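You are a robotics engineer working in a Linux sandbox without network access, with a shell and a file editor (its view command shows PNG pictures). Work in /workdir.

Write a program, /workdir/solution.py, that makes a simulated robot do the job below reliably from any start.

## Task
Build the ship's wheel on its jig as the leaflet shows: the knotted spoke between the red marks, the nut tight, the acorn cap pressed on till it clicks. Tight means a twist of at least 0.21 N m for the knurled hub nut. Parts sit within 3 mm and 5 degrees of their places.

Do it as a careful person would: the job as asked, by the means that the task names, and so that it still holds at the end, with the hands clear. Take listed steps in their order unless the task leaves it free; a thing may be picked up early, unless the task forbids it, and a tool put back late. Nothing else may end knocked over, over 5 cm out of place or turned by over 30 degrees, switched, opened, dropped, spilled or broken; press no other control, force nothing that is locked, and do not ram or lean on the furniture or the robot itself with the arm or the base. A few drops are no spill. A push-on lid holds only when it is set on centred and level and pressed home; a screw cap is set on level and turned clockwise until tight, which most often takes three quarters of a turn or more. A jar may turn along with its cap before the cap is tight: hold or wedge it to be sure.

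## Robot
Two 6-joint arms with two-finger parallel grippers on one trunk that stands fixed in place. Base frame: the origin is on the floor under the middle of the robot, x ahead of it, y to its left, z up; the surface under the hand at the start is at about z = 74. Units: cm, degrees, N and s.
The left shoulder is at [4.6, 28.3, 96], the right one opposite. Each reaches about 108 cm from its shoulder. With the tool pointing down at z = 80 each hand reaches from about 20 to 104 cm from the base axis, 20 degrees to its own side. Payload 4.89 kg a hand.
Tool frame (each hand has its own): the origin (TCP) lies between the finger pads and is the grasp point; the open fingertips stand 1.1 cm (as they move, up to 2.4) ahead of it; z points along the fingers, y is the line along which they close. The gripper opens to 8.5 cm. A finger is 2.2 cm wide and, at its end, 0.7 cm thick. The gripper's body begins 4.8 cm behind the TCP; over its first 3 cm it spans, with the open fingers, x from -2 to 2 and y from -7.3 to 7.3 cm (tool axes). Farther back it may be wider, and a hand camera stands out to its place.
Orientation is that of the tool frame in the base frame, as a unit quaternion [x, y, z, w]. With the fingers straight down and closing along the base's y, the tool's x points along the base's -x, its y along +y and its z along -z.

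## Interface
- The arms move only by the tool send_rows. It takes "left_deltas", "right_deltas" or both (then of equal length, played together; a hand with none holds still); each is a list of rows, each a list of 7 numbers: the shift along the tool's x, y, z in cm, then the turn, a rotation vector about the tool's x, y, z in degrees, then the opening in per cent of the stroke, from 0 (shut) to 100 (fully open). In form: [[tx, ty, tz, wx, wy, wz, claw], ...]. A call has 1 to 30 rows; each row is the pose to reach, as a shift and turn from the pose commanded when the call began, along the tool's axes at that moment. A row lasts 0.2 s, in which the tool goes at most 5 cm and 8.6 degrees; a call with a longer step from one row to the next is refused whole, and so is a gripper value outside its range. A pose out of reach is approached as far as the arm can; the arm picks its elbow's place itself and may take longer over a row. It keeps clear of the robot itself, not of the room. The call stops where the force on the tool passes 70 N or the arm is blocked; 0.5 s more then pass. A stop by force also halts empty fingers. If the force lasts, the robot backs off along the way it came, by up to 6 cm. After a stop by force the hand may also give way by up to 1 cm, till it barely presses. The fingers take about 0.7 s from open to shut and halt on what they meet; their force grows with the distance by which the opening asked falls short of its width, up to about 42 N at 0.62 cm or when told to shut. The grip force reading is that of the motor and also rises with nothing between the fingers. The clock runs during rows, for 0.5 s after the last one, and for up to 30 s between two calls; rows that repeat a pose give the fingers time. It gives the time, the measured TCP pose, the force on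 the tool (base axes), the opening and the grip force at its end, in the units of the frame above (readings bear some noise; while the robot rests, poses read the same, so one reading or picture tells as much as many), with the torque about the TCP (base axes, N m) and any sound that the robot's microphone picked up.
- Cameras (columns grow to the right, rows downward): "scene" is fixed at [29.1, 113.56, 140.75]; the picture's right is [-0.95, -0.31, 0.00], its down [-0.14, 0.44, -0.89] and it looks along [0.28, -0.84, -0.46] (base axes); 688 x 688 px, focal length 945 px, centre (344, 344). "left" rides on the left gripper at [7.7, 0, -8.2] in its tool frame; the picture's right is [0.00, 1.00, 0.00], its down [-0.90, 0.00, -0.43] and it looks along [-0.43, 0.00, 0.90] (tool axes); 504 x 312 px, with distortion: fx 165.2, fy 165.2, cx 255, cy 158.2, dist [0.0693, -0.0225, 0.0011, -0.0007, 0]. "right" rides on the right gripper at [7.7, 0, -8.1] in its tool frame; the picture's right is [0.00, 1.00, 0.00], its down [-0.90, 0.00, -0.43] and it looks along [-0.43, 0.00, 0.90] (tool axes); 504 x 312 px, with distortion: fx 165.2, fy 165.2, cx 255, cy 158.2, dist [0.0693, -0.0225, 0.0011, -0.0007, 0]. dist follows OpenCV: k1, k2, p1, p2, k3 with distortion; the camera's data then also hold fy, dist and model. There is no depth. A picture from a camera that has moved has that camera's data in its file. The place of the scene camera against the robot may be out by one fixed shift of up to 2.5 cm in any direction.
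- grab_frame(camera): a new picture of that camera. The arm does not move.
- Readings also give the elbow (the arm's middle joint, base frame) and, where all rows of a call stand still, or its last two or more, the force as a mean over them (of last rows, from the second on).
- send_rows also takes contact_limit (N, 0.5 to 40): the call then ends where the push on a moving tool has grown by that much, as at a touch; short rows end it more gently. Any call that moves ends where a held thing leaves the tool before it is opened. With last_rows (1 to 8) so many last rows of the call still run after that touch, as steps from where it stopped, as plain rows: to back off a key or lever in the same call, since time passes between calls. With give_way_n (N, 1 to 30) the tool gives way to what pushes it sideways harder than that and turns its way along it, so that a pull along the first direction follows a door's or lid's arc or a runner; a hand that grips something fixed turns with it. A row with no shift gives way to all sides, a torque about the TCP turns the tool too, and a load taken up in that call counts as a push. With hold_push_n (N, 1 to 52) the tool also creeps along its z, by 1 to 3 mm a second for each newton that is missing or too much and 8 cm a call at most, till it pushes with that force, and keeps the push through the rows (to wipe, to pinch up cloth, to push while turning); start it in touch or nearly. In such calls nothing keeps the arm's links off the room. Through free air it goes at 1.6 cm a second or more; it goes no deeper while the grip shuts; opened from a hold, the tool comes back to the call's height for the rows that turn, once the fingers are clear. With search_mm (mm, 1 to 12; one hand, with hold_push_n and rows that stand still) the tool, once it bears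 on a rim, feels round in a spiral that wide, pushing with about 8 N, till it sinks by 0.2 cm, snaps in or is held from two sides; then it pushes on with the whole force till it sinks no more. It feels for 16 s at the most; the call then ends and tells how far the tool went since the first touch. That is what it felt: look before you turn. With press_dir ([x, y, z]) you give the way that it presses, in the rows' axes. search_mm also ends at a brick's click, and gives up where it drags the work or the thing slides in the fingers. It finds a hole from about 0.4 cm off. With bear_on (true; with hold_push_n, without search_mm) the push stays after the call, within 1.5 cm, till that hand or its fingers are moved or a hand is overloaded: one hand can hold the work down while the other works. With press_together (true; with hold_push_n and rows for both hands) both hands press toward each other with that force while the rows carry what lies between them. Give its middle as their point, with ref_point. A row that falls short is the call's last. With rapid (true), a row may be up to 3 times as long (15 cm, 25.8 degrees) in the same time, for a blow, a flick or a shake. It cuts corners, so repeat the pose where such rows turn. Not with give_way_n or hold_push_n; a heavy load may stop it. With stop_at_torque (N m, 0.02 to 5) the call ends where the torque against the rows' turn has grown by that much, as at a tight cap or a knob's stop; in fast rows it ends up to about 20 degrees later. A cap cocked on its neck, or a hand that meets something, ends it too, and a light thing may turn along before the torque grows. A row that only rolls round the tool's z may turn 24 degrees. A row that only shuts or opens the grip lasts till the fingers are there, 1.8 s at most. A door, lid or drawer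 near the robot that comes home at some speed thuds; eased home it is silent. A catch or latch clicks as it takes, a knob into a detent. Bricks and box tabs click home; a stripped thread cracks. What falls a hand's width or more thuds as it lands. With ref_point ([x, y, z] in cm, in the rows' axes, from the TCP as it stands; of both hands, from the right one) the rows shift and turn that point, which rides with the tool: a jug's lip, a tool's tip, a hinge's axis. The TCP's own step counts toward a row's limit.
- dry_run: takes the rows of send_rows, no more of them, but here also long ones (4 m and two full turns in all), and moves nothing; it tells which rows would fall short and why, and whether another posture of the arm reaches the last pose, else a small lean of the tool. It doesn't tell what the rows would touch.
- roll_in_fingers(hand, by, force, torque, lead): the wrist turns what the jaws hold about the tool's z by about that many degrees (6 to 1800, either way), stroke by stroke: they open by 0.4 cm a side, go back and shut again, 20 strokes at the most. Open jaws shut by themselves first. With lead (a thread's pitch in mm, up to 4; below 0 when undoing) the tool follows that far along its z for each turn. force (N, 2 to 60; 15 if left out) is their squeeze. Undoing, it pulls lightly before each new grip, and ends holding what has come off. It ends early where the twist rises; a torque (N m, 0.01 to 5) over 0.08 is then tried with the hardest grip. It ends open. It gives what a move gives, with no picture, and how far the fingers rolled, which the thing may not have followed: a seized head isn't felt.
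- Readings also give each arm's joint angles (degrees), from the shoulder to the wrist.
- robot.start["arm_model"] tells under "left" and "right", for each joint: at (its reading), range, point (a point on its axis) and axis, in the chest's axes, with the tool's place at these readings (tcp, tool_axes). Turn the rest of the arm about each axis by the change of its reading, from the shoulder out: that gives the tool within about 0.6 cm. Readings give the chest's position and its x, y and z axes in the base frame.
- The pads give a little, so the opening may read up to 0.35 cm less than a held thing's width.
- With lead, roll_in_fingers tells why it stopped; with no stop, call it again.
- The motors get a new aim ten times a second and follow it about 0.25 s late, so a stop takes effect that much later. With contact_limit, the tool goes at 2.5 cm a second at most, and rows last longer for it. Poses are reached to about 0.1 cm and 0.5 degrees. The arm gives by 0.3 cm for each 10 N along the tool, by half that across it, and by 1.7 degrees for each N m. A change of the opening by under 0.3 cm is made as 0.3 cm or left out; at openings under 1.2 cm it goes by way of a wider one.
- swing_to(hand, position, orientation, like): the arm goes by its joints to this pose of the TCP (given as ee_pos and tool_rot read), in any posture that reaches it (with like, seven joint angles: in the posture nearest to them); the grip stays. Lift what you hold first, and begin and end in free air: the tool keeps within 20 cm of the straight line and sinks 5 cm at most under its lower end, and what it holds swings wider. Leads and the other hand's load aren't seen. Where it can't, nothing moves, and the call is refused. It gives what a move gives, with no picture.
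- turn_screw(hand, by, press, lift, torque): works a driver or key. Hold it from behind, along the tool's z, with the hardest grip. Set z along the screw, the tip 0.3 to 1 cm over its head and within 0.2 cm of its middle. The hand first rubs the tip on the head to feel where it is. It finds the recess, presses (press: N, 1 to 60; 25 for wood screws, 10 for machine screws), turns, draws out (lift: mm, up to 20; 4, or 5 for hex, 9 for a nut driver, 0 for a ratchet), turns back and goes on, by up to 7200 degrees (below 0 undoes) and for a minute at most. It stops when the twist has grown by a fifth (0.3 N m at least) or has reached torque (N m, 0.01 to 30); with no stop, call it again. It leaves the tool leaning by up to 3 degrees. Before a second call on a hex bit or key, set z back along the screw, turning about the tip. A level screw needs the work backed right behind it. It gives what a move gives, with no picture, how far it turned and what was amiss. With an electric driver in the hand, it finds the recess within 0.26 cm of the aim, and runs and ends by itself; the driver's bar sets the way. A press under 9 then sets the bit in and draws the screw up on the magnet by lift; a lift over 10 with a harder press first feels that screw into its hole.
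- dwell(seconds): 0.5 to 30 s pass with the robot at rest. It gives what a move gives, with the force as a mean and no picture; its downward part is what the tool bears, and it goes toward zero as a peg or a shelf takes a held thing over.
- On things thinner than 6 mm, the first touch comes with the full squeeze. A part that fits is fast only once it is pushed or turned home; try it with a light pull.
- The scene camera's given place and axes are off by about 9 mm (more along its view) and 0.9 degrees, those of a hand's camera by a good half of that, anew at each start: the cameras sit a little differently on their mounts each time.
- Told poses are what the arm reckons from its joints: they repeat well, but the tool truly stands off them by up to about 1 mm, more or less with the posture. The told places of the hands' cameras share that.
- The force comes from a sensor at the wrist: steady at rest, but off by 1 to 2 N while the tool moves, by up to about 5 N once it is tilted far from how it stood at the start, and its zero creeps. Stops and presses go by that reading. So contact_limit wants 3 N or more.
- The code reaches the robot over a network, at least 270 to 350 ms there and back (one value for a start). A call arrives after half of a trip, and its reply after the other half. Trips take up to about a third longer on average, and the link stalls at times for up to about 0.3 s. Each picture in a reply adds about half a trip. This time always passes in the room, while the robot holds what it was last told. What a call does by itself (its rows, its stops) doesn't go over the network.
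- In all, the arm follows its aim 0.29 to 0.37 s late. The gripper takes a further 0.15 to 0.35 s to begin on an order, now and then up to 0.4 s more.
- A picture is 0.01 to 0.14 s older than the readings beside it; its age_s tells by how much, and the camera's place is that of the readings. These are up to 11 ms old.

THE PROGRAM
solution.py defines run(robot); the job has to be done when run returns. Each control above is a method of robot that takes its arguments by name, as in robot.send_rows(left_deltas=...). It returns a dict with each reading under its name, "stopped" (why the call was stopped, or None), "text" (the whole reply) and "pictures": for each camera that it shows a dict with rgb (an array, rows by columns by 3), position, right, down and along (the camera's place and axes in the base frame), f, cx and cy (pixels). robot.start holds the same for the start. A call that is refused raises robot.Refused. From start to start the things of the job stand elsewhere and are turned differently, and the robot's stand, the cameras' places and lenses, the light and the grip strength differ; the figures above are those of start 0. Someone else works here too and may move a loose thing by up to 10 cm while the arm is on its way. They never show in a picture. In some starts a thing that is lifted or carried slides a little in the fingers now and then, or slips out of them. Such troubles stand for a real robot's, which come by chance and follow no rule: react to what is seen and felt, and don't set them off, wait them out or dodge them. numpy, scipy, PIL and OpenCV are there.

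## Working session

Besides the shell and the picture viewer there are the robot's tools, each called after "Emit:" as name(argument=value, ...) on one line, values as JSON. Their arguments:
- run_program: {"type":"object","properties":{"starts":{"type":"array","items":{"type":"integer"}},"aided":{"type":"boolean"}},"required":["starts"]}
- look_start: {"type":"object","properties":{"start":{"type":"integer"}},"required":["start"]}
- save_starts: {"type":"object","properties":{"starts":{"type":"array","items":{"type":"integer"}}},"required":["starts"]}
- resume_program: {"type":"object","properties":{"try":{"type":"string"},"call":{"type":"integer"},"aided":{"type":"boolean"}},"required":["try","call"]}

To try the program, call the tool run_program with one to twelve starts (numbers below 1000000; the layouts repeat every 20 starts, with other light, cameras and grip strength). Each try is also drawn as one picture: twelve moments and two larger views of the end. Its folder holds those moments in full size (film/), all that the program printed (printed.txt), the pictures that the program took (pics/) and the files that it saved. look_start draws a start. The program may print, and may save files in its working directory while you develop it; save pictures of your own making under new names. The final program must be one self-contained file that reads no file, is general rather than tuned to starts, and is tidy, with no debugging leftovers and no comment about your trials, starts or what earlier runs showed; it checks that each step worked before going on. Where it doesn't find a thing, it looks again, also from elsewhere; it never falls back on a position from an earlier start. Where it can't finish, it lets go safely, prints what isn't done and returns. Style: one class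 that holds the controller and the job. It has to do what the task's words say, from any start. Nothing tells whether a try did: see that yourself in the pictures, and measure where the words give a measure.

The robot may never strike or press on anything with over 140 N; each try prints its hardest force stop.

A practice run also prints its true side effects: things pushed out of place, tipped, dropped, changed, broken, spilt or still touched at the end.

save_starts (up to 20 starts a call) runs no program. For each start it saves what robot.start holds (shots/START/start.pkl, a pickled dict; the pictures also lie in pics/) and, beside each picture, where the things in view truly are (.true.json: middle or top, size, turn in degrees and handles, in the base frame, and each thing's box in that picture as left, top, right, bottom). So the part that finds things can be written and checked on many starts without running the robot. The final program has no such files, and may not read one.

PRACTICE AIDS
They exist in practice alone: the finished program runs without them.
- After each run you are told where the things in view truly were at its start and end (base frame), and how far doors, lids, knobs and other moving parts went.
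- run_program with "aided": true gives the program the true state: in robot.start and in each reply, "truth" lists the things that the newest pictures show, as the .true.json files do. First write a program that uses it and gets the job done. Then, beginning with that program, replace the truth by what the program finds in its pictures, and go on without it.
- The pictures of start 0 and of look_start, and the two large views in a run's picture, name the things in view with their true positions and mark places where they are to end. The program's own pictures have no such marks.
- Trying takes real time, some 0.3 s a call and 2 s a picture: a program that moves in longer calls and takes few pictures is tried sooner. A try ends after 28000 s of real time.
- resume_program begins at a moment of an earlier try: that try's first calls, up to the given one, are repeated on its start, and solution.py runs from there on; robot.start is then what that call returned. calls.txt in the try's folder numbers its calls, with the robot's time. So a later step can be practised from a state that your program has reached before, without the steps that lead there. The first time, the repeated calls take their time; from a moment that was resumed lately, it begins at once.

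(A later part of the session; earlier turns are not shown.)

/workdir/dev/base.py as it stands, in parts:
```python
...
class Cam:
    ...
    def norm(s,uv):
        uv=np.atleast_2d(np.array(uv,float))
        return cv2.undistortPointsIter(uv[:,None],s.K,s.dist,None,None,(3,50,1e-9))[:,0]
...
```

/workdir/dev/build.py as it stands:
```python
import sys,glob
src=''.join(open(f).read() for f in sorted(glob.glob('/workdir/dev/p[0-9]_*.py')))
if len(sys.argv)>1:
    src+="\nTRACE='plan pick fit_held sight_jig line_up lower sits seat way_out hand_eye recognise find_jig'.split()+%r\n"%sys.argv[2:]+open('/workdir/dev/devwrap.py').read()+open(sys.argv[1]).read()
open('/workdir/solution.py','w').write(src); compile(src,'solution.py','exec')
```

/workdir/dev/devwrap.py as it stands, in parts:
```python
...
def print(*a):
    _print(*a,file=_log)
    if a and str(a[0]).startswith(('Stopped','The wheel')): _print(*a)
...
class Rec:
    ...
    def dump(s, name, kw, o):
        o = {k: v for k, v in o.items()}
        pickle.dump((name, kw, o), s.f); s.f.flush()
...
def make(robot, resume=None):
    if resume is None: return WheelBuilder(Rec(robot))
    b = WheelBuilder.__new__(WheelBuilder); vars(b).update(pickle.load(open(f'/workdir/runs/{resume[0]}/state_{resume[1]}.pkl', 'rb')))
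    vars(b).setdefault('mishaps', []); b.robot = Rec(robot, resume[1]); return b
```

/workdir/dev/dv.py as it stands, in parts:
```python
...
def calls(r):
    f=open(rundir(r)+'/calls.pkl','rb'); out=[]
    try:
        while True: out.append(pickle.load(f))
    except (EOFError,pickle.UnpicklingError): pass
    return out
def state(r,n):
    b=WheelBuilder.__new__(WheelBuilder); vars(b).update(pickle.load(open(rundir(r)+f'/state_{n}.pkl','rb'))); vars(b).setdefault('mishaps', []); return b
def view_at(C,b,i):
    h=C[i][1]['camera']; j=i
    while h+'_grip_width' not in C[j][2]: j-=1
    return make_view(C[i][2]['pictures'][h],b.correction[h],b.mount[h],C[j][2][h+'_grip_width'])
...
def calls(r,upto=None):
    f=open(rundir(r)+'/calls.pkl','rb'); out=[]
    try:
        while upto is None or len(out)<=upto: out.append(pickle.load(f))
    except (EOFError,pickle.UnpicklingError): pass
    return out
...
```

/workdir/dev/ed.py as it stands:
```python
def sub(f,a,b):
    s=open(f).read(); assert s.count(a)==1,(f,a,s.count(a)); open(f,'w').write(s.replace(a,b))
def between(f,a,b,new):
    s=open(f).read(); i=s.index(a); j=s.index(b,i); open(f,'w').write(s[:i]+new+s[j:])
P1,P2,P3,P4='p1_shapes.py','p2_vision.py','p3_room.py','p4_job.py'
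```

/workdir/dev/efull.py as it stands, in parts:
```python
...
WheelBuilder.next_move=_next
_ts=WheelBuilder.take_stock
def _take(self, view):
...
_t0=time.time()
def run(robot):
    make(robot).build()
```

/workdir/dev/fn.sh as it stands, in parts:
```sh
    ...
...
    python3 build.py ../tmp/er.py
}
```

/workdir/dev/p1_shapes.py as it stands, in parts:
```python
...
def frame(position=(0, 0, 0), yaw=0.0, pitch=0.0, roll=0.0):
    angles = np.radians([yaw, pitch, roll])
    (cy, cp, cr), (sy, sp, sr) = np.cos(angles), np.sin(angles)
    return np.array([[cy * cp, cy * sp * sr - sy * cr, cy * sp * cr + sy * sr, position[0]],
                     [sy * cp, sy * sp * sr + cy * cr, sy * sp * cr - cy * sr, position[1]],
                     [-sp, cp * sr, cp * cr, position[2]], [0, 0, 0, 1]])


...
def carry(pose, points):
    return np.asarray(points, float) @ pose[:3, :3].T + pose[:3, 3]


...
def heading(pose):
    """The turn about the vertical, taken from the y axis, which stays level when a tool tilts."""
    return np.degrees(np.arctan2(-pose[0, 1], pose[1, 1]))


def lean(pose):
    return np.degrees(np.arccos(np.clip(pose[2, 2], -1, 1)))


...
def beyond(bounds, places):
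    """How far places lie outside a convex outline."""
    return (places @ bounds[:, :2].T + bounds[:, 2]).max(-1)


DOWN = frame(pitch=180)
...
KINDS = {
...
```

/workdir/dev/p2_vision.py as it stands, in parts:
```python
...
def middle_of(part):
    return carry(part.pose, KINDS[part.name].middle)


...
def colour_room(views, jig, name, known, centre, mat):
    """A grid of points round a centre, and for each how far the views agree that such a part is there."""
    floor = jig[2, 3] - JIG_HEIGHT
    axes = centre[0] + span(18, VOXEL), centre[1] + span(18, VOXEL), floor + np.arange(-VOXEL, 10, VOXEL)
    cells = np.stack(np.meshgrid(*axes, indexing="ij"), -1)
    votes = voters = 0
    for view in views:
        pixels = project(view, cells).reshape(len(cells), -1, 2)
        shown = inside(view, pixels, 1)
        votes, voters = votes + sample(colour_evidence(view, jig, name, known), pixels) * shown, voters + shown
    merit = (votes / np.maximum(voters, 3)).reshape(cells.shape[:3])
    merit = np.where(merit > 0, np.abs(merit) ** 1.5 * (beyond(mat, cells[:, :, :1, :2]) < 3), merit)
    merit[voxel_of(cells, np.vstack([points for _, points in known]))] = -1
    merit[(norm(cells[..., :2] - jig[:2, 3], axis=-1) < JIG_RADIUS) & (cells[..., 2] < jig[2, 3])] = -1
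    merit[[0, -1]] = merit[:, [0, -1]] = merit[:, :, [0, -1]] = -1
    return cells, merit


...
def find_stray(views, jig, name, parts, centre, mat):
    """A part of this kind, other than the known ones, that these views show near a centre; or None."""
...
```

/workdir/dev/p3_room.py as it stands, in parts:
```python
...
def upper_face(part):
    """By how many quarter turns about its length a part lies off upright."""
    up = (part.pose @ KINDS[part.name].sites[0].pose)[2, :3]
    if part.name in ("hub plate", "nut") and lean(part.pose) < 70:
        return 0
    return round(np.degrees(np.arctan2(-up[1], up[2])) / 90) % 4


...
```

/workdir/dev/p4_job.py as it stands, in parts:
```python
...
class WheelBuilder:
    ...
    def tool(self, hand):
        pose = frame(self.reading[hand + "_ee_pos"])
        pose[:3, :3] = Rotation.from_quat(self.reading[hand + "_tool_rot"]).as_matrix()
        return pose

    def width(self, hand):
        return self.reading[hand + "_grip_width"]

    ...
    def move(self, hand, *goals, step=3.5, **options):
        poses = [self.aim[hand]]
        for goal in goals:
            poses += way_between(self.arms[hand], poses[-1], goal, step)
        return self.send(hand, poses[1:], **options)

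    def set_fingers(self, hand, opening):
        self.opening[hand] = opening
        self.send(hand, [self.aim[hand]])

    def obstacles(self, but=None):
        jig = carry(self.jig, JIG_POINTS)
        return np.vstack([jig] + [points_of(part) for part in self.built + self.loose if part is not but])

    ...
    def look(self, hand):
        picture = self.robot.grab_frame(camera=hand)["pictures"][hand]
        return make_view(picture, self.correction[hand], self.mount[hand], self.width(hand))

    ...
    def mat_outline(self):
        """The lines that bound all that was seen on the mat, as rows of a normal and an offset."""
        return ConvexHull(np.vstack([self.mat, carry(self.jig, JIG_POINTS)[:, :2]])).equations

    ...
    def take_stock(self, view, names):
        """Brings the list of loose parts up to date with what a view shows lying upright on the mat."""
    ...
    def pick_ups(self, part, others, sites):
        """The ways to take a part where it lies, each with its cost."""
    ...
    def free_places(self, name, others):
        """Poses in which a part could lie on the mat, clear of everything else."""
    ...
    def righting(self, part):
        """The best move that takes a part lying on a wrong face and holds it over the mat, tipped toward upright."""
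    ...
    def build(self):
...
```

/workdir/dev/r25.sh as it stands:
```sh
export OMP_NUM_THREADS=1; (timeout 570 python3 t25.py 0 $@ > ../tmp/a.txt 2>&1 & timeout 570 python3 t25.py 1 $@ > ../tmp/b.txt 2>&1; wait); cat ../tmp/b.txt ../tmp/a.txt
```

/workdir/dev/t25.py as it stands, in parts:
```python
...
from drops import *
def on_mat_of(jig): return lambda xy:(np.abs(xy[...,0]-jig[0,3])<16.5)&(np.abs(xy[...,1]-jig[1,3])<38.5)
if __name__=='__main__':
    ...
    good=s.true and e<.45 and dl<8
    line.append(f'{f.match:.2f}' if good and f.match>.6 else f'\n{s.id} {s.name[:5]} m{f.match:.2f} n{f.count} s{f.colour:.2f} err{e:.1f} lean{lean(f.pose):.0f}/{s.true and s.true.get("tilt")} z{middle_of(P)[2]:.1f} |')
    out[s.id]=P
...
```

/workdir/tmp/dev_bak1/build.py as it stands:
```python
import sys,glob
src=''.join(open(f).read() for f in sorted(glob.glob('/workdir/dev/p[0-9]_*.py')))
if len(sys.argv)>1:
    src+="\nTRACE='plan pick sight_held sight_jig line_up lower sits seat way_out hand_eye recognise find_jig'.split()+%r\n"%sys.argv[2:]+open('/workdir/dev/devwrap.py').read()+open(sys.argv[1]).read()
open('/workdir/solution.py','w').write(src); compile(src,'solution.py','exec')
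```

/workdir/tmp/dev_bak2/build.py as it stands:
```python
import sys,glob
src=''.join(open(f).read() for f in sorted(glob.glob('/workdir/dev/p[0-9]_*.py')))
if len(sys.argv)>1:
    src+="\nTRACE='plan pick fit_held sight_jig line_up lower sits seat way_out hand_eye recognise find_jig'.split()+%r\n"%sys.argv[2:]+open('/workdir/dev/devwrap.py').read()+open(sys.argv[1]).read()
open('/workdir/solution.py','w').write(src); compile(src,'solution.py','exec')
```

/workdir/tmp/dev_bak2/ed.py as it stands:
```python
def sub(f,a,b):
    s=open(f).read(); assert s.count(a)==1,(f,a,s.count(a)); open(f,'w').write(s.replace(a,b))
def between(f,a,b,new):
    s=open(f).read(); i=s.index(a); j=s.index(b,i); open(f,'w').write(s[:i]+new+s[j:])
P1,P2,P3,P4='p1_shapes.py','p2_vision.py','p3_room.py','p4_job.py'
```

```bash
cd /workdir/dev; cat > /tmp/e.py <<'E'
from ed import *
s=open('efull.py').read(); i=s.index('_ts=WheelBuilder'); 
open('devwrap.py','a').write(s[:i]); open('efull.py','w').write('def run(robot):\n    make(robot).build()\n')
sub('build.py',"way_out hand_eye recognise find_jig'","way_out hand_eye find_jig find_stray tip_over lay_down set_aside draw_out press_home'")
sub('t25.py',"return lambda xy:(np.abs(xy[...,0]-jig[0,3])<16.5)&(np.abs(xy[...,1]-jig[1,3])<38.5)","return ConvexHull(np.array([(-15.5,38),(15.5,38),(15,-38),(-13.5,-38)])+jig[:2,3]).equations")
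sub('t25.py',"s{f.colour:.2f} ","")
E
PYTHONPATH=. python3 /tmp/e.py; tail -5 devwrap.py; cat > t29.py <<'E'
from dv import *
b=state('016_start2017',48); C=calls('018_start2017')
views=[view_at(C,b,i) for i,c in enumerate(C) if c[0]=='grab_frame']
for v in views: b.take_stock(v,set(KINDS)-{'king spoke'})
p=find_stray(views,b.jig,'king spoke',b.built+b.loose,b.last_seen,b.mat_outline()); print(p and (p.name,middle_of(p),lean(p.pose),p.match,upper_face(p)))
b.loose.append(p); pickle.dump((b,p),open('/workdir/tmp/b.pkl','wb'))
o=b.obstacles(but=p); W=b.pick_ups(p,o,KINDS[p.name].sites[:2]); print([(w.hand,w.hold.turn,w.hold.tilt,w.hold.roll,round(w.cost,1)) for w in W][:12])
P=b.free_places(p.name,o); print(len(P),[(carry(q,KINDS[p.name].middle)[:2].round().tolist(),round(heading(q))) for q in P][:20])
print(b.righting(p))
E
python3 t29.py; bash r25.sh
```

```text
    vars(b).setdefault('mishaps', []); b.robot = Rec(robot, resume[1]); return b
_nm=WheelBuilder.next_move
def _next(self):
    save_state(self); r=_nm(self); print('MOVE', r, 'real', round(time.time()-_t0)); return r
WheelBuilder.next_move=_next
('king spoke', array([ 71.88, -33.98,  75.97]), np.float64(92.05982630193019), 0.7397861717298271, 3)
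[('right', 0, 0, -5, np.float64(3.4)), ('right', 0, 8, -5, np.float64(4.2)), ('right', 0, -8, -5, np.float64(4.1)), ('right', 0, 15, -5, np.float64(4.9)), ('right', 0, -15, -5, np.float64(4.8)), ('right', 0, 22, -5, np.float64(5.6)), ('right', 0, -22, -5, np.float64(5.5)), ('right', 0, 30, -5, np.float64(6.4)), ('right', 0, -30, -5, np.float64(6.3)), ('right', 0, 38, -10, np.float64(8.9)), ('right', 0, -38, -5, np.float64(7.1)), ('right', 180, 0, 5, np.float64(3.3))]
2 [([73.0, -32.0], -90), ([95.0, 10.0], 135)]
namespace(cost=99.0)
0.63 0.75 0.79 0.72 
3000.4 hub p m0.60 n134 err-1.0 lean33/None z78.0 | 0.78 3001.1 none 0.78 0.71 
3001.4 cap m0.70 n36 err-1.0 lean90/None z80.1 | 
3001.5 nut m0.68 n82 err-1.0 lean0/None z75.8 | 
3001.6 hub p m0.72 n142 err-1.0 lean0/None z75.9 | 0.75 0.70 0.73 0.80 
3007.4 cap m0.88 n37 err-1.0 lean0/None z76.3 | 0.68 0.68 0.68 0.68 0.75 98s
0.81 3004.1 none 0.82 0.81 
3004.4 cap m0.76 n34 err-1.0 lean90/None z76.1 | 
3004.5 nut m0.72 n79 err-1.0 lean41/None z76.5 | 
3004.6 hub p m0.72 n142 err-1.0 lean0/None z75.9 | 0.76 3005.1 none 0.65 0.76 
3005.4 cap m0.64 n38 err-1.0 lean90/None z76.0 | 
3005.5 nut m0.56 n82 err-1.0 lean0/None z75.8 | 
3005.6 hub p m0.61 n142 err-1.0 lean0/None z75.9 | 0.69 0.72 0.68 0.67 0.66 
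3011.5 cap m0.73 n36 err-1.0 lean0/None z76.3 | 0.76 
3018.1 spoke m0.73 n103 err10.6 lean0/180 z76.0 | 0.73 0.77 0.70 3018.5 none 118s
```

```bash
cd /workdir/dev; cat > /tmp/e.py <<'E'
from ed import *
sub(P2,'''    merit = np.where(merit > 0, np.abs(merit) ** 1.5 * (beyond(mat, cells[:, :, :1, :2]) < 3), merit)
''','''    ground = cells[:, :, :1, :2]
    likely = (beyond(mat, ground) < 1) * np.interp(norm(ground - centre[:2], axis=-1), (8, 20), (1, 0.5))
    merit = np.where(merit > 0, np.abs(merit) ** 1.5 * likely, merit)
''')
E
PYTHONPATH=. python3 /tmp/e.py; cat > egrip.py <<'E'
def run(robot):
    b=make(robot); out=[]
    b.move('right',frame((62,-8,100),0)@frame(yaw=90)@DOWN)
    b.move('left',frame((62,6,90),-90,-55)@DOWN)
    for w in (8.5,3.0,0):
        b.set_fingers('right',w); v=b.look('left'); out.append((v,b.tool('right'),b.width('right')))
    pickle.dump(out,open('grip.pkl','wb')); print('Stopped ok')
E
sed -i "s/frame((62,-8,100),0)@frame(yaw=90)@DOWN/frame((62,-14,92),90)@DOWN/; s/frame((62,6,90),-90,-55)@DOWN/frame((62,2,94),-90,-45)@DOWN/" egrip.py; python3 build.py egrip.py; bash r25.sh | tr -d '\n' | cut -c1-900
```

```text
0.63 0.75 0.79 0.72 3000.4 hub p m0.60 n135 err-1.0 lean33/None z78.0 | 0.78 3001.1 none 0.78 0.72 3001.4 cap m0.70 n36 err-1.0 lean90/None z80.1 | 3001.5 nut m0.68 n82 err-1.0 lean0/None z75.8 | 3001.6 hub p m0.71 n142 err-1.0 lean0/None z75.9 | 0.75 0.70 0.73 0.80 3007.4 cap m0.87 n37 err-1.0 lean0/None z76.3 | 0.68 0.68 0.68 0.68 0.75 92s0.81 3004.1 none 0.82 0.81 3004.4 cap m0.75 n34 err-1.0 lean90/None z76.1 | 3004.5 nut m0.72 n79 err-1.0 lean41/None z76.5 | 3004.6 hub p m0.72 n142 err-1.0 lean0/None z75.9 | 0.76 0.74 0.65 0.76 3005.4 cap m0.64 n37 err-1.0 lean90/None z76.0 | 3005.5 nut m0.55 n83 err-1.0 lean0/None z75.8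 | 3005.6 hub p m0.62 n142 err-1.0 lean0/None z75.9 | 0.69 0.72 0.68 0.67 0.65 3011.5 cap m0.73 n37 err-1.0 lean0/None z76.3 | 0.76 0.74 0.73 0.77 0.70 3018.5 none 109s
```

Emit:
run_program(starts=[0])

```text
start 0: the program ran to its end; ended at 15 s after 8 calls; force stops 0; side effects: none; picture: runs/019_start0/film.png
truly, at the start (base frame, cm): knotted king spoke middle [58.0, -25.0, 76.1], turned -90.0 degrees; turned wheel spoke middle [55.8, 35.2, 76.1], turned 90.0 degrees; turned wheel spoke middle [60.7, 35.0, 76.1], turned 90.0 degrees; turned wheel spoke middle [65.6, 35.4, 76.1], turned 90.0 degrees; turned wheel spoke middle [70.5, 35.2, 76.1], turned 90.0 degrees; turned wheel spoke middle [75.4, 35.0, 76.1], turned 90.0 degrees; turned wheel spoke middle [80.3, 35.4, 76.1], turned 90.0 degrees; turned wheel spoke middle [85.2, 35.2, 76.1], turned 90.0 degrees; curved rim piece middle [83.7, -16.5, 76.3], turned 0.0 degrees; curved rim piece middle [83.7, -28.5, 76.3], turned 0.0 degrees; curved rim piece middle [77.5, -16.5, 76.3], turned 0.0 degrees; curved rim piece middle [77.5, -28.5, 76.3], turned 0.0 degrees; curved rim piece middle [71.3, -16.5, 76.3], turned 0.0 degrees; curved rim piece middle [71.3, -28.5, 76.3], turned 0.0 degrees; curved rim piece middle [65.1, -16.5, 76.3], turned 0.0 degrees; curved rim piece middle [65.1, -28.5, 76.3], turned 0.0 degrees
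truly, at the end (base frame, cm): knotted king spoke middle [58.0, -25.0, 76.1], turned -90.0 degrees; turned wheel spoke middle [55.8, 35.2, 76.1], turned 90.0 degrees; turned wheel spoke middle [60.7, 35.0, 76.1], turned 90.0 degrees; turned wheel spoke middle [65.6, 35.4, 76.1], turned 90.0 degrees; turned wheel spoke middle [70.5, 35.2, 76.1], turned 90.0 degrees; turned wheel spoke middle [75.4, 35.0, 76.1], turned 90.0 degrees; turned wheel spoke middle [80.3, 35.4, 76.1], turned 90.0 degrees; turned wheel spoke middle [85.2, 35.2, 76.1], turned 90.0 degrees; curved rim piece middle [83.7, -16.5, 76.3], turned 0.0 degrees; curved rim piece middle [83.7, -28.5, 76.3], turned 0.0 degrees; curved rim piece middle [77.5, -16.5, 76.3], turned 0.0 degrees; curved rim piece middle [77.5, -28.5, 76.3], turned 0.0 degrees; curved rim piece middle [71.3, -16.5, 76.3], turned 0.0 degrees; curved rim piece middle [71.3, -28.5, 76.3], turned 0.0 degrees; curved rim piece middle [65.1, -16.5, 76.3], turned 0.0 degrees; curved rim piece middle [65.1, -28.5, 76.3], turned 0.0 degrees
Stopped ok
```

```bash
cd /workdir/dev && ls && wc -l p1*.py p2*.py p3*.py p4*.py && cat build.py && cat ed.py && cat fn.sh
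```

```text
__pycache__
ba.py
base.py
build.py
devwrap.py
drops.py
dv.py
e1.py
e10.py
e2.py
e3.py
e4.py
e5.py
e6.py
e7.py
e8.py
e9.py
ed.py
edrop.py
efull.py
egrip.py
eres.py
events.py
fn.sh
geo.py
harvest.py
m1.py
m2.py
m3.py
m4.py
m5.py
old.py
old_p4_v1.txt
p1_shapes.py
p2_vision.py
p3_room.py
p4_job.py
r25.sh
reach.py
summ.sh
t1.py
t10.py
t11.py
t12.py
t13.py
t14.py
t15.py
t16.py
t17.py
t18.py
t19.py
t2.py
t20.py
t21.py
t22.py
t23.py
t24.py
t25.py
t26.py
t27.py
t28.py
t29.py
t3.py
t4.py
t5.py
t6.py
t7.py
t8.py
t9.py
xlib.py
  285 p1_shapes.py
  572 p2_vision.py
  116 p3_room.py
  622 p4_job.py
 1595 total
import sys,glob
src=''.join(open(f).read() for f in sorted(glob.glob('/workdir/dev/p[0-9]_*.py')))
if len(sys.argv)>1:
    src+="\nTRACE='plan pick fit_held sight_jig line_up lower sits seat way_out hand_eye find_jig find_stray tip_over lay_down set_aside draw_out press_home'.split()+%r\n"%sys.argv[2:]+open('/workdir/dev/devwrap.py').read()+open(sys.argv[1]).read()
open('/workdir/solution.py','w').write(src); compile(src,'solution.py','exec')
def sub(f,a,b):
    s=open(f).read(); assert s.count(a)==1,(f,a,s.count(a)); open(f,'w').write(s.replace(a,b))
def between(f,a,b,new):
    s=open(f).read(); i=s.index(a); j=s.index(b,i); open(f,'w').write(s[:i]+new+s[j:])
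P1,P2,P3,P4='p1_shapes.py','p2_vision.py','p3_room.py','p4_job.py'
res () 
{ 
    ( echo "RESUME=('$1',$2); MOVES=$3";
    cat eres.py ) > ../tmp/er.py;
    python3 build.py ../tmp/er.py
}
```

```bash
cd /workdir/dev && cat p1*.py
```

```text
"""Builds the ship's wheel on its jig, in the order of the leaflet.

Each part is found by fitting its known edges to the hand cameras' pictures, is measured again in
the fingers right over its place, is lowered by feel, and is looked at once more after release.
Lengths are in cm, angles in degrees, poses are 4 x 4 matrices in the base frame.
"""
from itertools import product
from types import SimpleNamespace

import cv2
import numpy as np
from numpy.linalg import inv, norm
from scipy.optimize import least_squares, linear_sum_assignment
from scipy.spatial import ConvexHull, cKDTree
from scipy.spatial.transform import Rotation

HANDS = ("left", "right")
TABLE = 74.0            # rough height of the work top
TRAY = 1.2              # the tray's mat above the work top
JIG_HEIGHT = 1.4        # the jig's face above the mat
JIG_RADIUS = 13.5
SEAT = 0.8              # undersides of spokes and rim pieces above the jig's face
PLATE_SEAT = 2.6        # underside of the hub plate above the jig's face
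STUD_TOP = 6.55
THREAD = 0.75           # the nut meets the thread this far above the plate
PITCH_MM = 1.25
NUT_TORQUE = 0.28       # N m; the job asks for 0.21 at least
STROKE = 8.5            # the gripper's full opening
FINGER_TIP = 2.4        # nearly shut fingertips ahead of the TCP


# ---------------------------------------------------------------- poses

def frame(position=(0, 0, 0), yaw=0.0, pitch=0.0, roll=0.0):
    angles = np.radians([yaw, pitch, roll])
    (cy, cp, cr), (sy, sp, sr) = np.cos(angles), np.sin(angles)
    return np.array([[cy * cp, cy * sp * sr - sy * cr, cy * sp * cr + sy * sr, position[0]],
                     [sy * cp, sy * sp * sr + cy * cr, sy * sp * cr - cy * sr, position[1]],
                     [-sp, cp * sr, cp * cr, position[2]], [0, 0, 0, 1]])


def from_twist(twist):
    """The pose given by a shift and a rotation vector."""
    pose = np.eye(4)
    pose[:3, :3] = Rotation.from_rotvec(twist[3:6], degrees=True).as_matrix()
    pose[:3, 3] = twist[:3]
    return pose


def to_twist(pose):
    return np.r_[pose[:3, 3], Rotation.from_matrix(pose[:3, :3]).as_rotvec(degrees=True)]


def carry(pose, points):
    return np.asarray(points, float) @ pose[:3, :3].T + pose[:3, 3]


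def raised(pose, height):
    return frame((0, 0, height)) @ pose


def heading(pose):
    """The turn about the vertical, taken from the y axis, which stays level when a tool tilts."""
    return np.degrees(np.arctan2(-pose[0, 1], pose[1, 1]))


def lean(pose):
    return np.degrees(np.arccos(np.clip(pose[2, 2], -1, 1)))


def wrap(angle):
    return (angle + 180.0) % 360.0 - 180.0


def polar(radius, angle, height=0.0):
    return np.array([radius * np.cos(np.radians(angle)), radius * np.sin(np.radians(angle)), height])


def beyond(bounds, places):
    """How far places lie outside a convex outline."""
    return (places @ bounds[:, :2].T + bounds[:, 2]).max(-1)


DOWN = frame(pitch=180)


# ---------------------------------------------------------------- shapes of the parts
# edges: rows of a point and a tangent.  turned: outlines of round bodies, which depend on the eye.
# solids: convex bodies, each as ten bounding planes, that hide what lies behind them.

def line(a, b, count):
    a, b = np.array(a, float), np.array(b, float)
    along = (np.arange(count)[:, None] + 1.0) / (count + 1.0)
    return np.hstack([a + (b - a) * along, np.tile((b - a) / norm(b - a), (count, 1))])


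def outline(corners, spacing):
    pairs = zip(corners, corners[1:] + corners[:1])
    return np.vstack([line(a, b, max(1, round(norm(np.subtract(a, b)) / spacing))) for a, b in pairs])


def arc(radius, height, count, start=0.0, end=360.0, centre=0.0):
    angles = start + (end - start) * (np.arange(count) + 0.5) / count
    return np.array([np.r_[polar(radius, a, height) + (centre, 0, 0), polar(1, a + 90)] for a in angles])


def prism_edges(profile, half_width, spacing):
    """Edges of a profile in the xz plane that is drawn out along y."""
    sides = [outline([(x, y, z) for x, z in profile], spacing) for y in (-half_width, half_width)]
    count = max(1, round(2 * half_width / spacing))
    return np.vstack(sides + [line((x, -half_width, z), (x, half_width, z), count) for x, z in profile])


def block(low, high):
    planes = np.c_[np.vstack([np.eye(3), -np.eye(3)]), np.r_[high, np.negative(low)] - 0.03]
    return np.vstack([planes, planes[:4]])


def post(radius, bottom, top, centre=0.0):
    sides = [np.r_[polar(1, a), 0.92 * radius + centre * polar(1, a)[0]] for a in range(0, 360, 45)]
    return np.array(sides + [[0, 0, 1, top - 0.03], [0, 0, -1, -bottom - 0.03]])


def turned(origin, axis, stations, radii):
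    radii = np.broadcast_to(radii, len(stations)).astype(float)
    return np.array(origin, float), np.array(axis, float), np.c_[stations, radii, np.gradient(radii, stations)]


def shape(edges, solids, round_bodies=()):
    return SimpleNamespace(edges=np.vstack(edges), solids=np.array(solids), turned=list(round_bodies))


def moved_solids(solids, pose):
    normals = solids[..., :3] @ pose[:3, :3].T
    return np.concatenate([normals, (solids[..., 3] + normals @ pose[:3, 3])[..., None]], -1)


def moved(body, pose):
    turn = pose[:3, :3]
    return shape([np.hstack([carry(pose, body.edges[:, :3]), body.edges[:, 3:] @ turn.T])],
                 moved_solids(body.solids, pose),
                 [(carry(pose, origin), turn @ axis, profile) for origin, axis, profile in body.turned])


def joined(bodies):
    return shape([b.edges for b in bodies], np.vstack([b.solids for b in bodies]),
                 [t for b in bodies for t in b.turned])


def jig_shape():
    """Origin on the hub's axis at the jig's face, x toward the red marks."""
    fork = [(-1.78, 0), (1.78, 0), (1.78, 1.35), (1.06, 1.35), (1.06, 0.78), (-1.06, 0.78), (-1.06, 1.35), (-1.78, 1.35)]
    cradle = moved(shape([prism_edges(fork, 0.49, 0.7)],
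                         [block((-1.78, -0.49, 0), (1.78, 0.49, 0.78)), block((1.06, -0.49, 0), (1.78, 0.49, 1.35)),
                          block((-1.78, -0.49, 0), (-1.06, 0.49, 1.35))]), frame((12.57, 0, 0), 90))
    pin = shape([np.zeros((0, 6))], [post(0.28, 0, 2.2, 3.4)], [turned((3.4, 0, 0), (0, 0, 1), [1.1, 1.4, 1.7], 0.28)])
    marks = [outline([(5.2, -1.55, 0), (7.77, 0, 0), (5.2, 1.55, 0)], 0.4)]
    marks += [outline([(11.88, 1.91 * s, 0), (12.89, 1.91 * s, 0), (12.89, 4.0 * s, 0), (11.88, 4.0 * s, 0)], 0.4)
              for s in (-1, 1)]
    disc = shape([arc(JIG_RADIUS, 0, 160), arc(4.37, 0.72, 48), arc(4.39, 0, 48), arc(2.05, 2.41, 24)] + marks,
                 [post(JIG_RADIUS, -JIG_HEIGHT, 0), post(4.37, 0, 0.72), post(2.05, 0, 2.41), post(0.43, 0, STUD_TOP)],
                 [turned((0, 0, 0), (0, 0, 1), np.linspace(3.0, 6.2, 9), 0.39)])
    return joined([disc] + [moved(b, frame(yaw=a)) for a in range(0, 360, 45) for b in (cradle, pin)])


def spoke_shape(knotted):
    """As it lies on the wheel: origin on the hub's axis, level with the underside, x toward the handle."""
    notched = [(8.39, 0.05), (13.24, 0.05), (13.24, 1.8), (11.83, 1.8), (11.83, 0.91), (9.3, 0.91), (9.3, 1.8), (8.39, 1.8)]
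    root = [(2.3, 0.05), (4.57, 0.05), (4.57, 1.8), (2.3, 1.8)]
    bodies = [turned((0, 0, 0.92), (1, 0, 0), [6.0, 6.4, 6.8, 7.2, 7.6], [0.70, 0.775, 0.775, 0.695, 0.615])]
    if not knotted:
        bodies.append(turned((0, 0, 0.92), (1, 0, 0), [13.7, 14.2, 14.8, 15.4, 16.0, 16.5, 17.0],
                             [0.54, 0.57, 0.66, 0.77, 0.83, 0.81, 0.675]))
    return shape([prism_edges(notched, 0.99, 0.45), prism_edges(root, 0.775, 0.45)]
                 + [arc(0.325, z, 16, centre=3.4) for z in (0, 1.8)],
                 [block((2.3, -0.775, 0), (4.57, 0.775, 1.8)), block((8.39, -0.99, 0), (13.24, 0.99, 0.91)),
                  block((8.39, -0.99, 0), (9.3, 0.99, 1.8)), block((11.83, -0.99, 0), (13.24, 0.99, 1.8)),
                  block((4.5, -0.45, 0.45), (8.4, 0.45, 1.4)), block((13.2, -0.45, 0.45), (17.4, 0.45, 1.4))], bodies)


def rim_shape():
    """As it lies on the wheel: origin on the hub's axis, level with the underside, x through its middle."""
    inner, outer, lap, top, joint, shoulder = 9.39, 11.75, 0.95, 2.16, 0.09, 1.09

    def end(radius, setback):
        return 22.5 - np.degrees(np.arcsin(setback / radius))

    edges = [arc(r, top, 12, -21, 21) for r in (10.34, 10.85)]
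    for r in (inner, outer):
        far, near = end(r, joint), end(r, shoulder)
        edges += [arc(r, top, 18, -far, far), arc(r, 0.05, 10, -near, near)]
        for s in (-1, 1):
            edges += [arc(r, lap, 2, s * near, s * far), line(polar(r, s * far, lap), polar(r, s * far, top), 3),
                      line(polar(r, s * near, 0), polar(r, s * near, lap), 2)]
    for s, (setback, z) in product((-1, 1), ((joint, top), (joint, lap), (shoulder, 0.05))):
        edges.append(line(polar(inner, s * end(inner, setback), z), polar(outer, s * end(outer, setback), z), 6))
    solids = []
    for bottom, setback in ((lap, joint), (0, shoulder)):
        for a in (-16.9, -5.6, 5.6, 16.9):
            slab = moved_solids(block((inner + 0.02, -1.3, bottom), (outer - 0.08, 1.3, top)), frame(yaw=a))
            slab[6:8] = [np.r_[polar(1, s * 112.5), -setback - 0.03] for s in (-1, 1)]
            solids.append(slab)
    return shape(edges, solids)


def plate_shape():
    return shape([arc(4.19, 0.31, 56), arc(4.19, 0.08, 32), arc(1.45, 1.42, 24), arc(1.45, 0.34, 16), arc(0.515, 1.42, 16)],
                 [post(4.19, 0, 0.31), post(1.45, 0, 1.42)], [turned((0, 0, 0), (0, 0, 1), [0.6, 0.9, 1.2], 1.45)])


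def nut_shape():
    return shape([arc(1.65, 1.2, 40), arc(1.65, 0.05, 32), arc(0.41, 1.2, 20)], [post(1.65, 0, 1.2)],
                 [turned((0, 0, 0), (0, 0, 1), [0.3, 0.6, 0.9], 1.68)])


def cap_shape():
    """The dome is a ball: a turned body without an axis of its own."""
    return shape([arc(0.88, 0.05, 24)], [post(0.88, 0, 1.3), post(0.6, 1.2, 1.85)],
                 [turned((0, 0, 0), (0, 0, 1), [0.3, 0.55, 0.8, 1.05], 0.88), turned((0, 0, 1.27), (0, 0, 0), [0, 1], 0.88)])


def gripper_solids(width):
    """What the fingers and their links hide, in the tool frame."""
    half, tip = width / 2, FINGER_TIP + 0.15 - 1.3 * (width / STROKE) ** 3
    finger = [((-1.2, half - 0.08, -3), (1.2, half + 0.85, tip)), ((-1.3, half + 0.3, -4), (1.3, half + 1.6, tip - 2.0)),
              ((-1.5, min(half, 0.5 * half + 0.6), -12), (1.5, 8, tip - 4.3))]
    return np.array([block(low, high) for low, high in finger] + [block((-1.9, -4, -12), (1.9, 4, -4.9))]
                    + [block((a, -e, c), (d, -b, f)) for (a, b, c), (d, e, f) in finger])


def surface_points(body):
    rings = [origin + station * axis + radius * out for origin, axis, profile in body.turned
             for station, radius, _ in profile for out in np.vstack([np.eye(3), -np.eye(3)]) if out @ axis == 0]
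    return np.vstack([body.edges[:, :3]] + rings)


def filling(solids, low, high, step):
    """The points of a grid that lie inside these solids."""
    points = np.stack(np.meshgrid(*(np.arange(a, b, step) for a, b in zip(low, high))), -1).reshape(-1, 3)
    return points[np.any([(points @ planes[:, :3].T <= planes[:, 3]).all(1) for planes in solids], 0)]


def grip_site(position, width, height, yaw=0):
    """A cross-section at which a part can be held; its x axis runs along the part."""
    return SimpleNamespace(pose=frame(position, yaw), size=(width, height))


def part_kind(body, stuff, length, height, middle, sites, hover, least_match=0.5):
    """sites: the first is the one to seat it by.  hover: the height over its seat at which it is clear of the jig."""
    inner = filling(body.solids, (-4.4, -4.6, 0.1), (18, 4.7, 2.2), 0.2)
    telltale = inner[norm(inner - (0, 0, height), axis=1) < 0.35] if stuff == "steel" else inner
    return SimpleNamespace(shape=body, stuff=stuff, filling=inner, telltale=telltale, points=surface_points(body),
                           length=length, height=height,
                           middle=np.array([middle, 0, height / 2]), sites=sites, hover=hover,
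                           least_match=least_match, is_round=middle == 0)


JIG = jig_shape()
JIG_POINTS = np.vstack([surface_points(JIG), arc(0.4, STUD_TOP, 6)[:, :3]]
                       + [arc(r, 0, int(6 * r))[:, :3] for r in range(5, 13)])
HUB_FILLING = filling(JIG.solids[1:3], (-5, -5, 0), (5, 5, 3), 0.2)
STUD_FILLING = filling(JIG.solids[3:4], (-0.6, -0.6, 2.4), (0.6, 0.6, STUD_TOP), 0.2)
SPOKE_SITES = [grip_site((x, 0, 0.9), width, height) for x, width, height
               in ((9.5, 2.0, 1.8), (12.3, 2.0, 1.8), (6.7, 1.55, 1.55), (3.4, 1.55, 1.8), (15.9, 1.66, 1.66))]
RIM_SITES = [grip_site(polar(10.55, a, 1.1), 2.5, 2.2, a + 90) for a in (0, -12, 12)]
KINDS = {
    "king spoke": part_kind(spoke_shape(True), "wood", 15.4, 1.8, 9.9, SPOKE_SITES[:4], 2.5, least_match=0.42),
    "spoke": part_kind(spoke_shape(False), "wood", 15.2, 1.8, 9.9, SPOKE_SITES, 2.5),
    "rim piece": part_kind(rim_shape(), "wood", 9.0, 2.2, 10.25, RIM_SITES, 3.0),
    "hub plate": part_kind(plate_shape(), "brass", 8.4, 1.42, 0, [grip_site((0, 0, 0.86), 2.9, 1.12)], 4.9),
    "nut": part_kind(nut_shape(), "steel", 3.4, 1.2, 0, [grip_site((0, 0, 0.6), 3.3, 1.2)], 3.5, least_match=0.42),
    "cap": part_kind(cap_shape(), "brass", 1.8, 2.15, 0, [grip_site((0, 0, 1.175), 1.8, 1.95)], 2.0),
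}
KINDS["spoke"].points = KINDS["king spoke"].points = np.vstack([KINDS["spoke"].points, (17.6, 0, 0.9), (5.3, 0, 1.5)])

# The leaflet's steps: a part's name and its seats in the jig's frame.
STEPS = [
    ("king spoke", [frame((0, 0, SEAT))]),
    ("spoke", [frame((0, 0, SEAT), yaw) for yaw in range(45, 360, 45)]),
    ("rim piece", [frame((0, 0, SEAT), yaw + 22.5) for yaw in range(0, 360, 90)]),
    ("rim piece", [frame((0, 0, SEAT), yaw + 67.5) for yaw in range(0, 360, 90)]),
    ("hub plate", [frame((0, 0, PLATE_SEAT))]),
    ("nut", [frame((0, 0, PLATE_SEAT + 1.3))]),
    ("cap", [frame((0, 0, STUD_TOP - 1.2))]),
]
```

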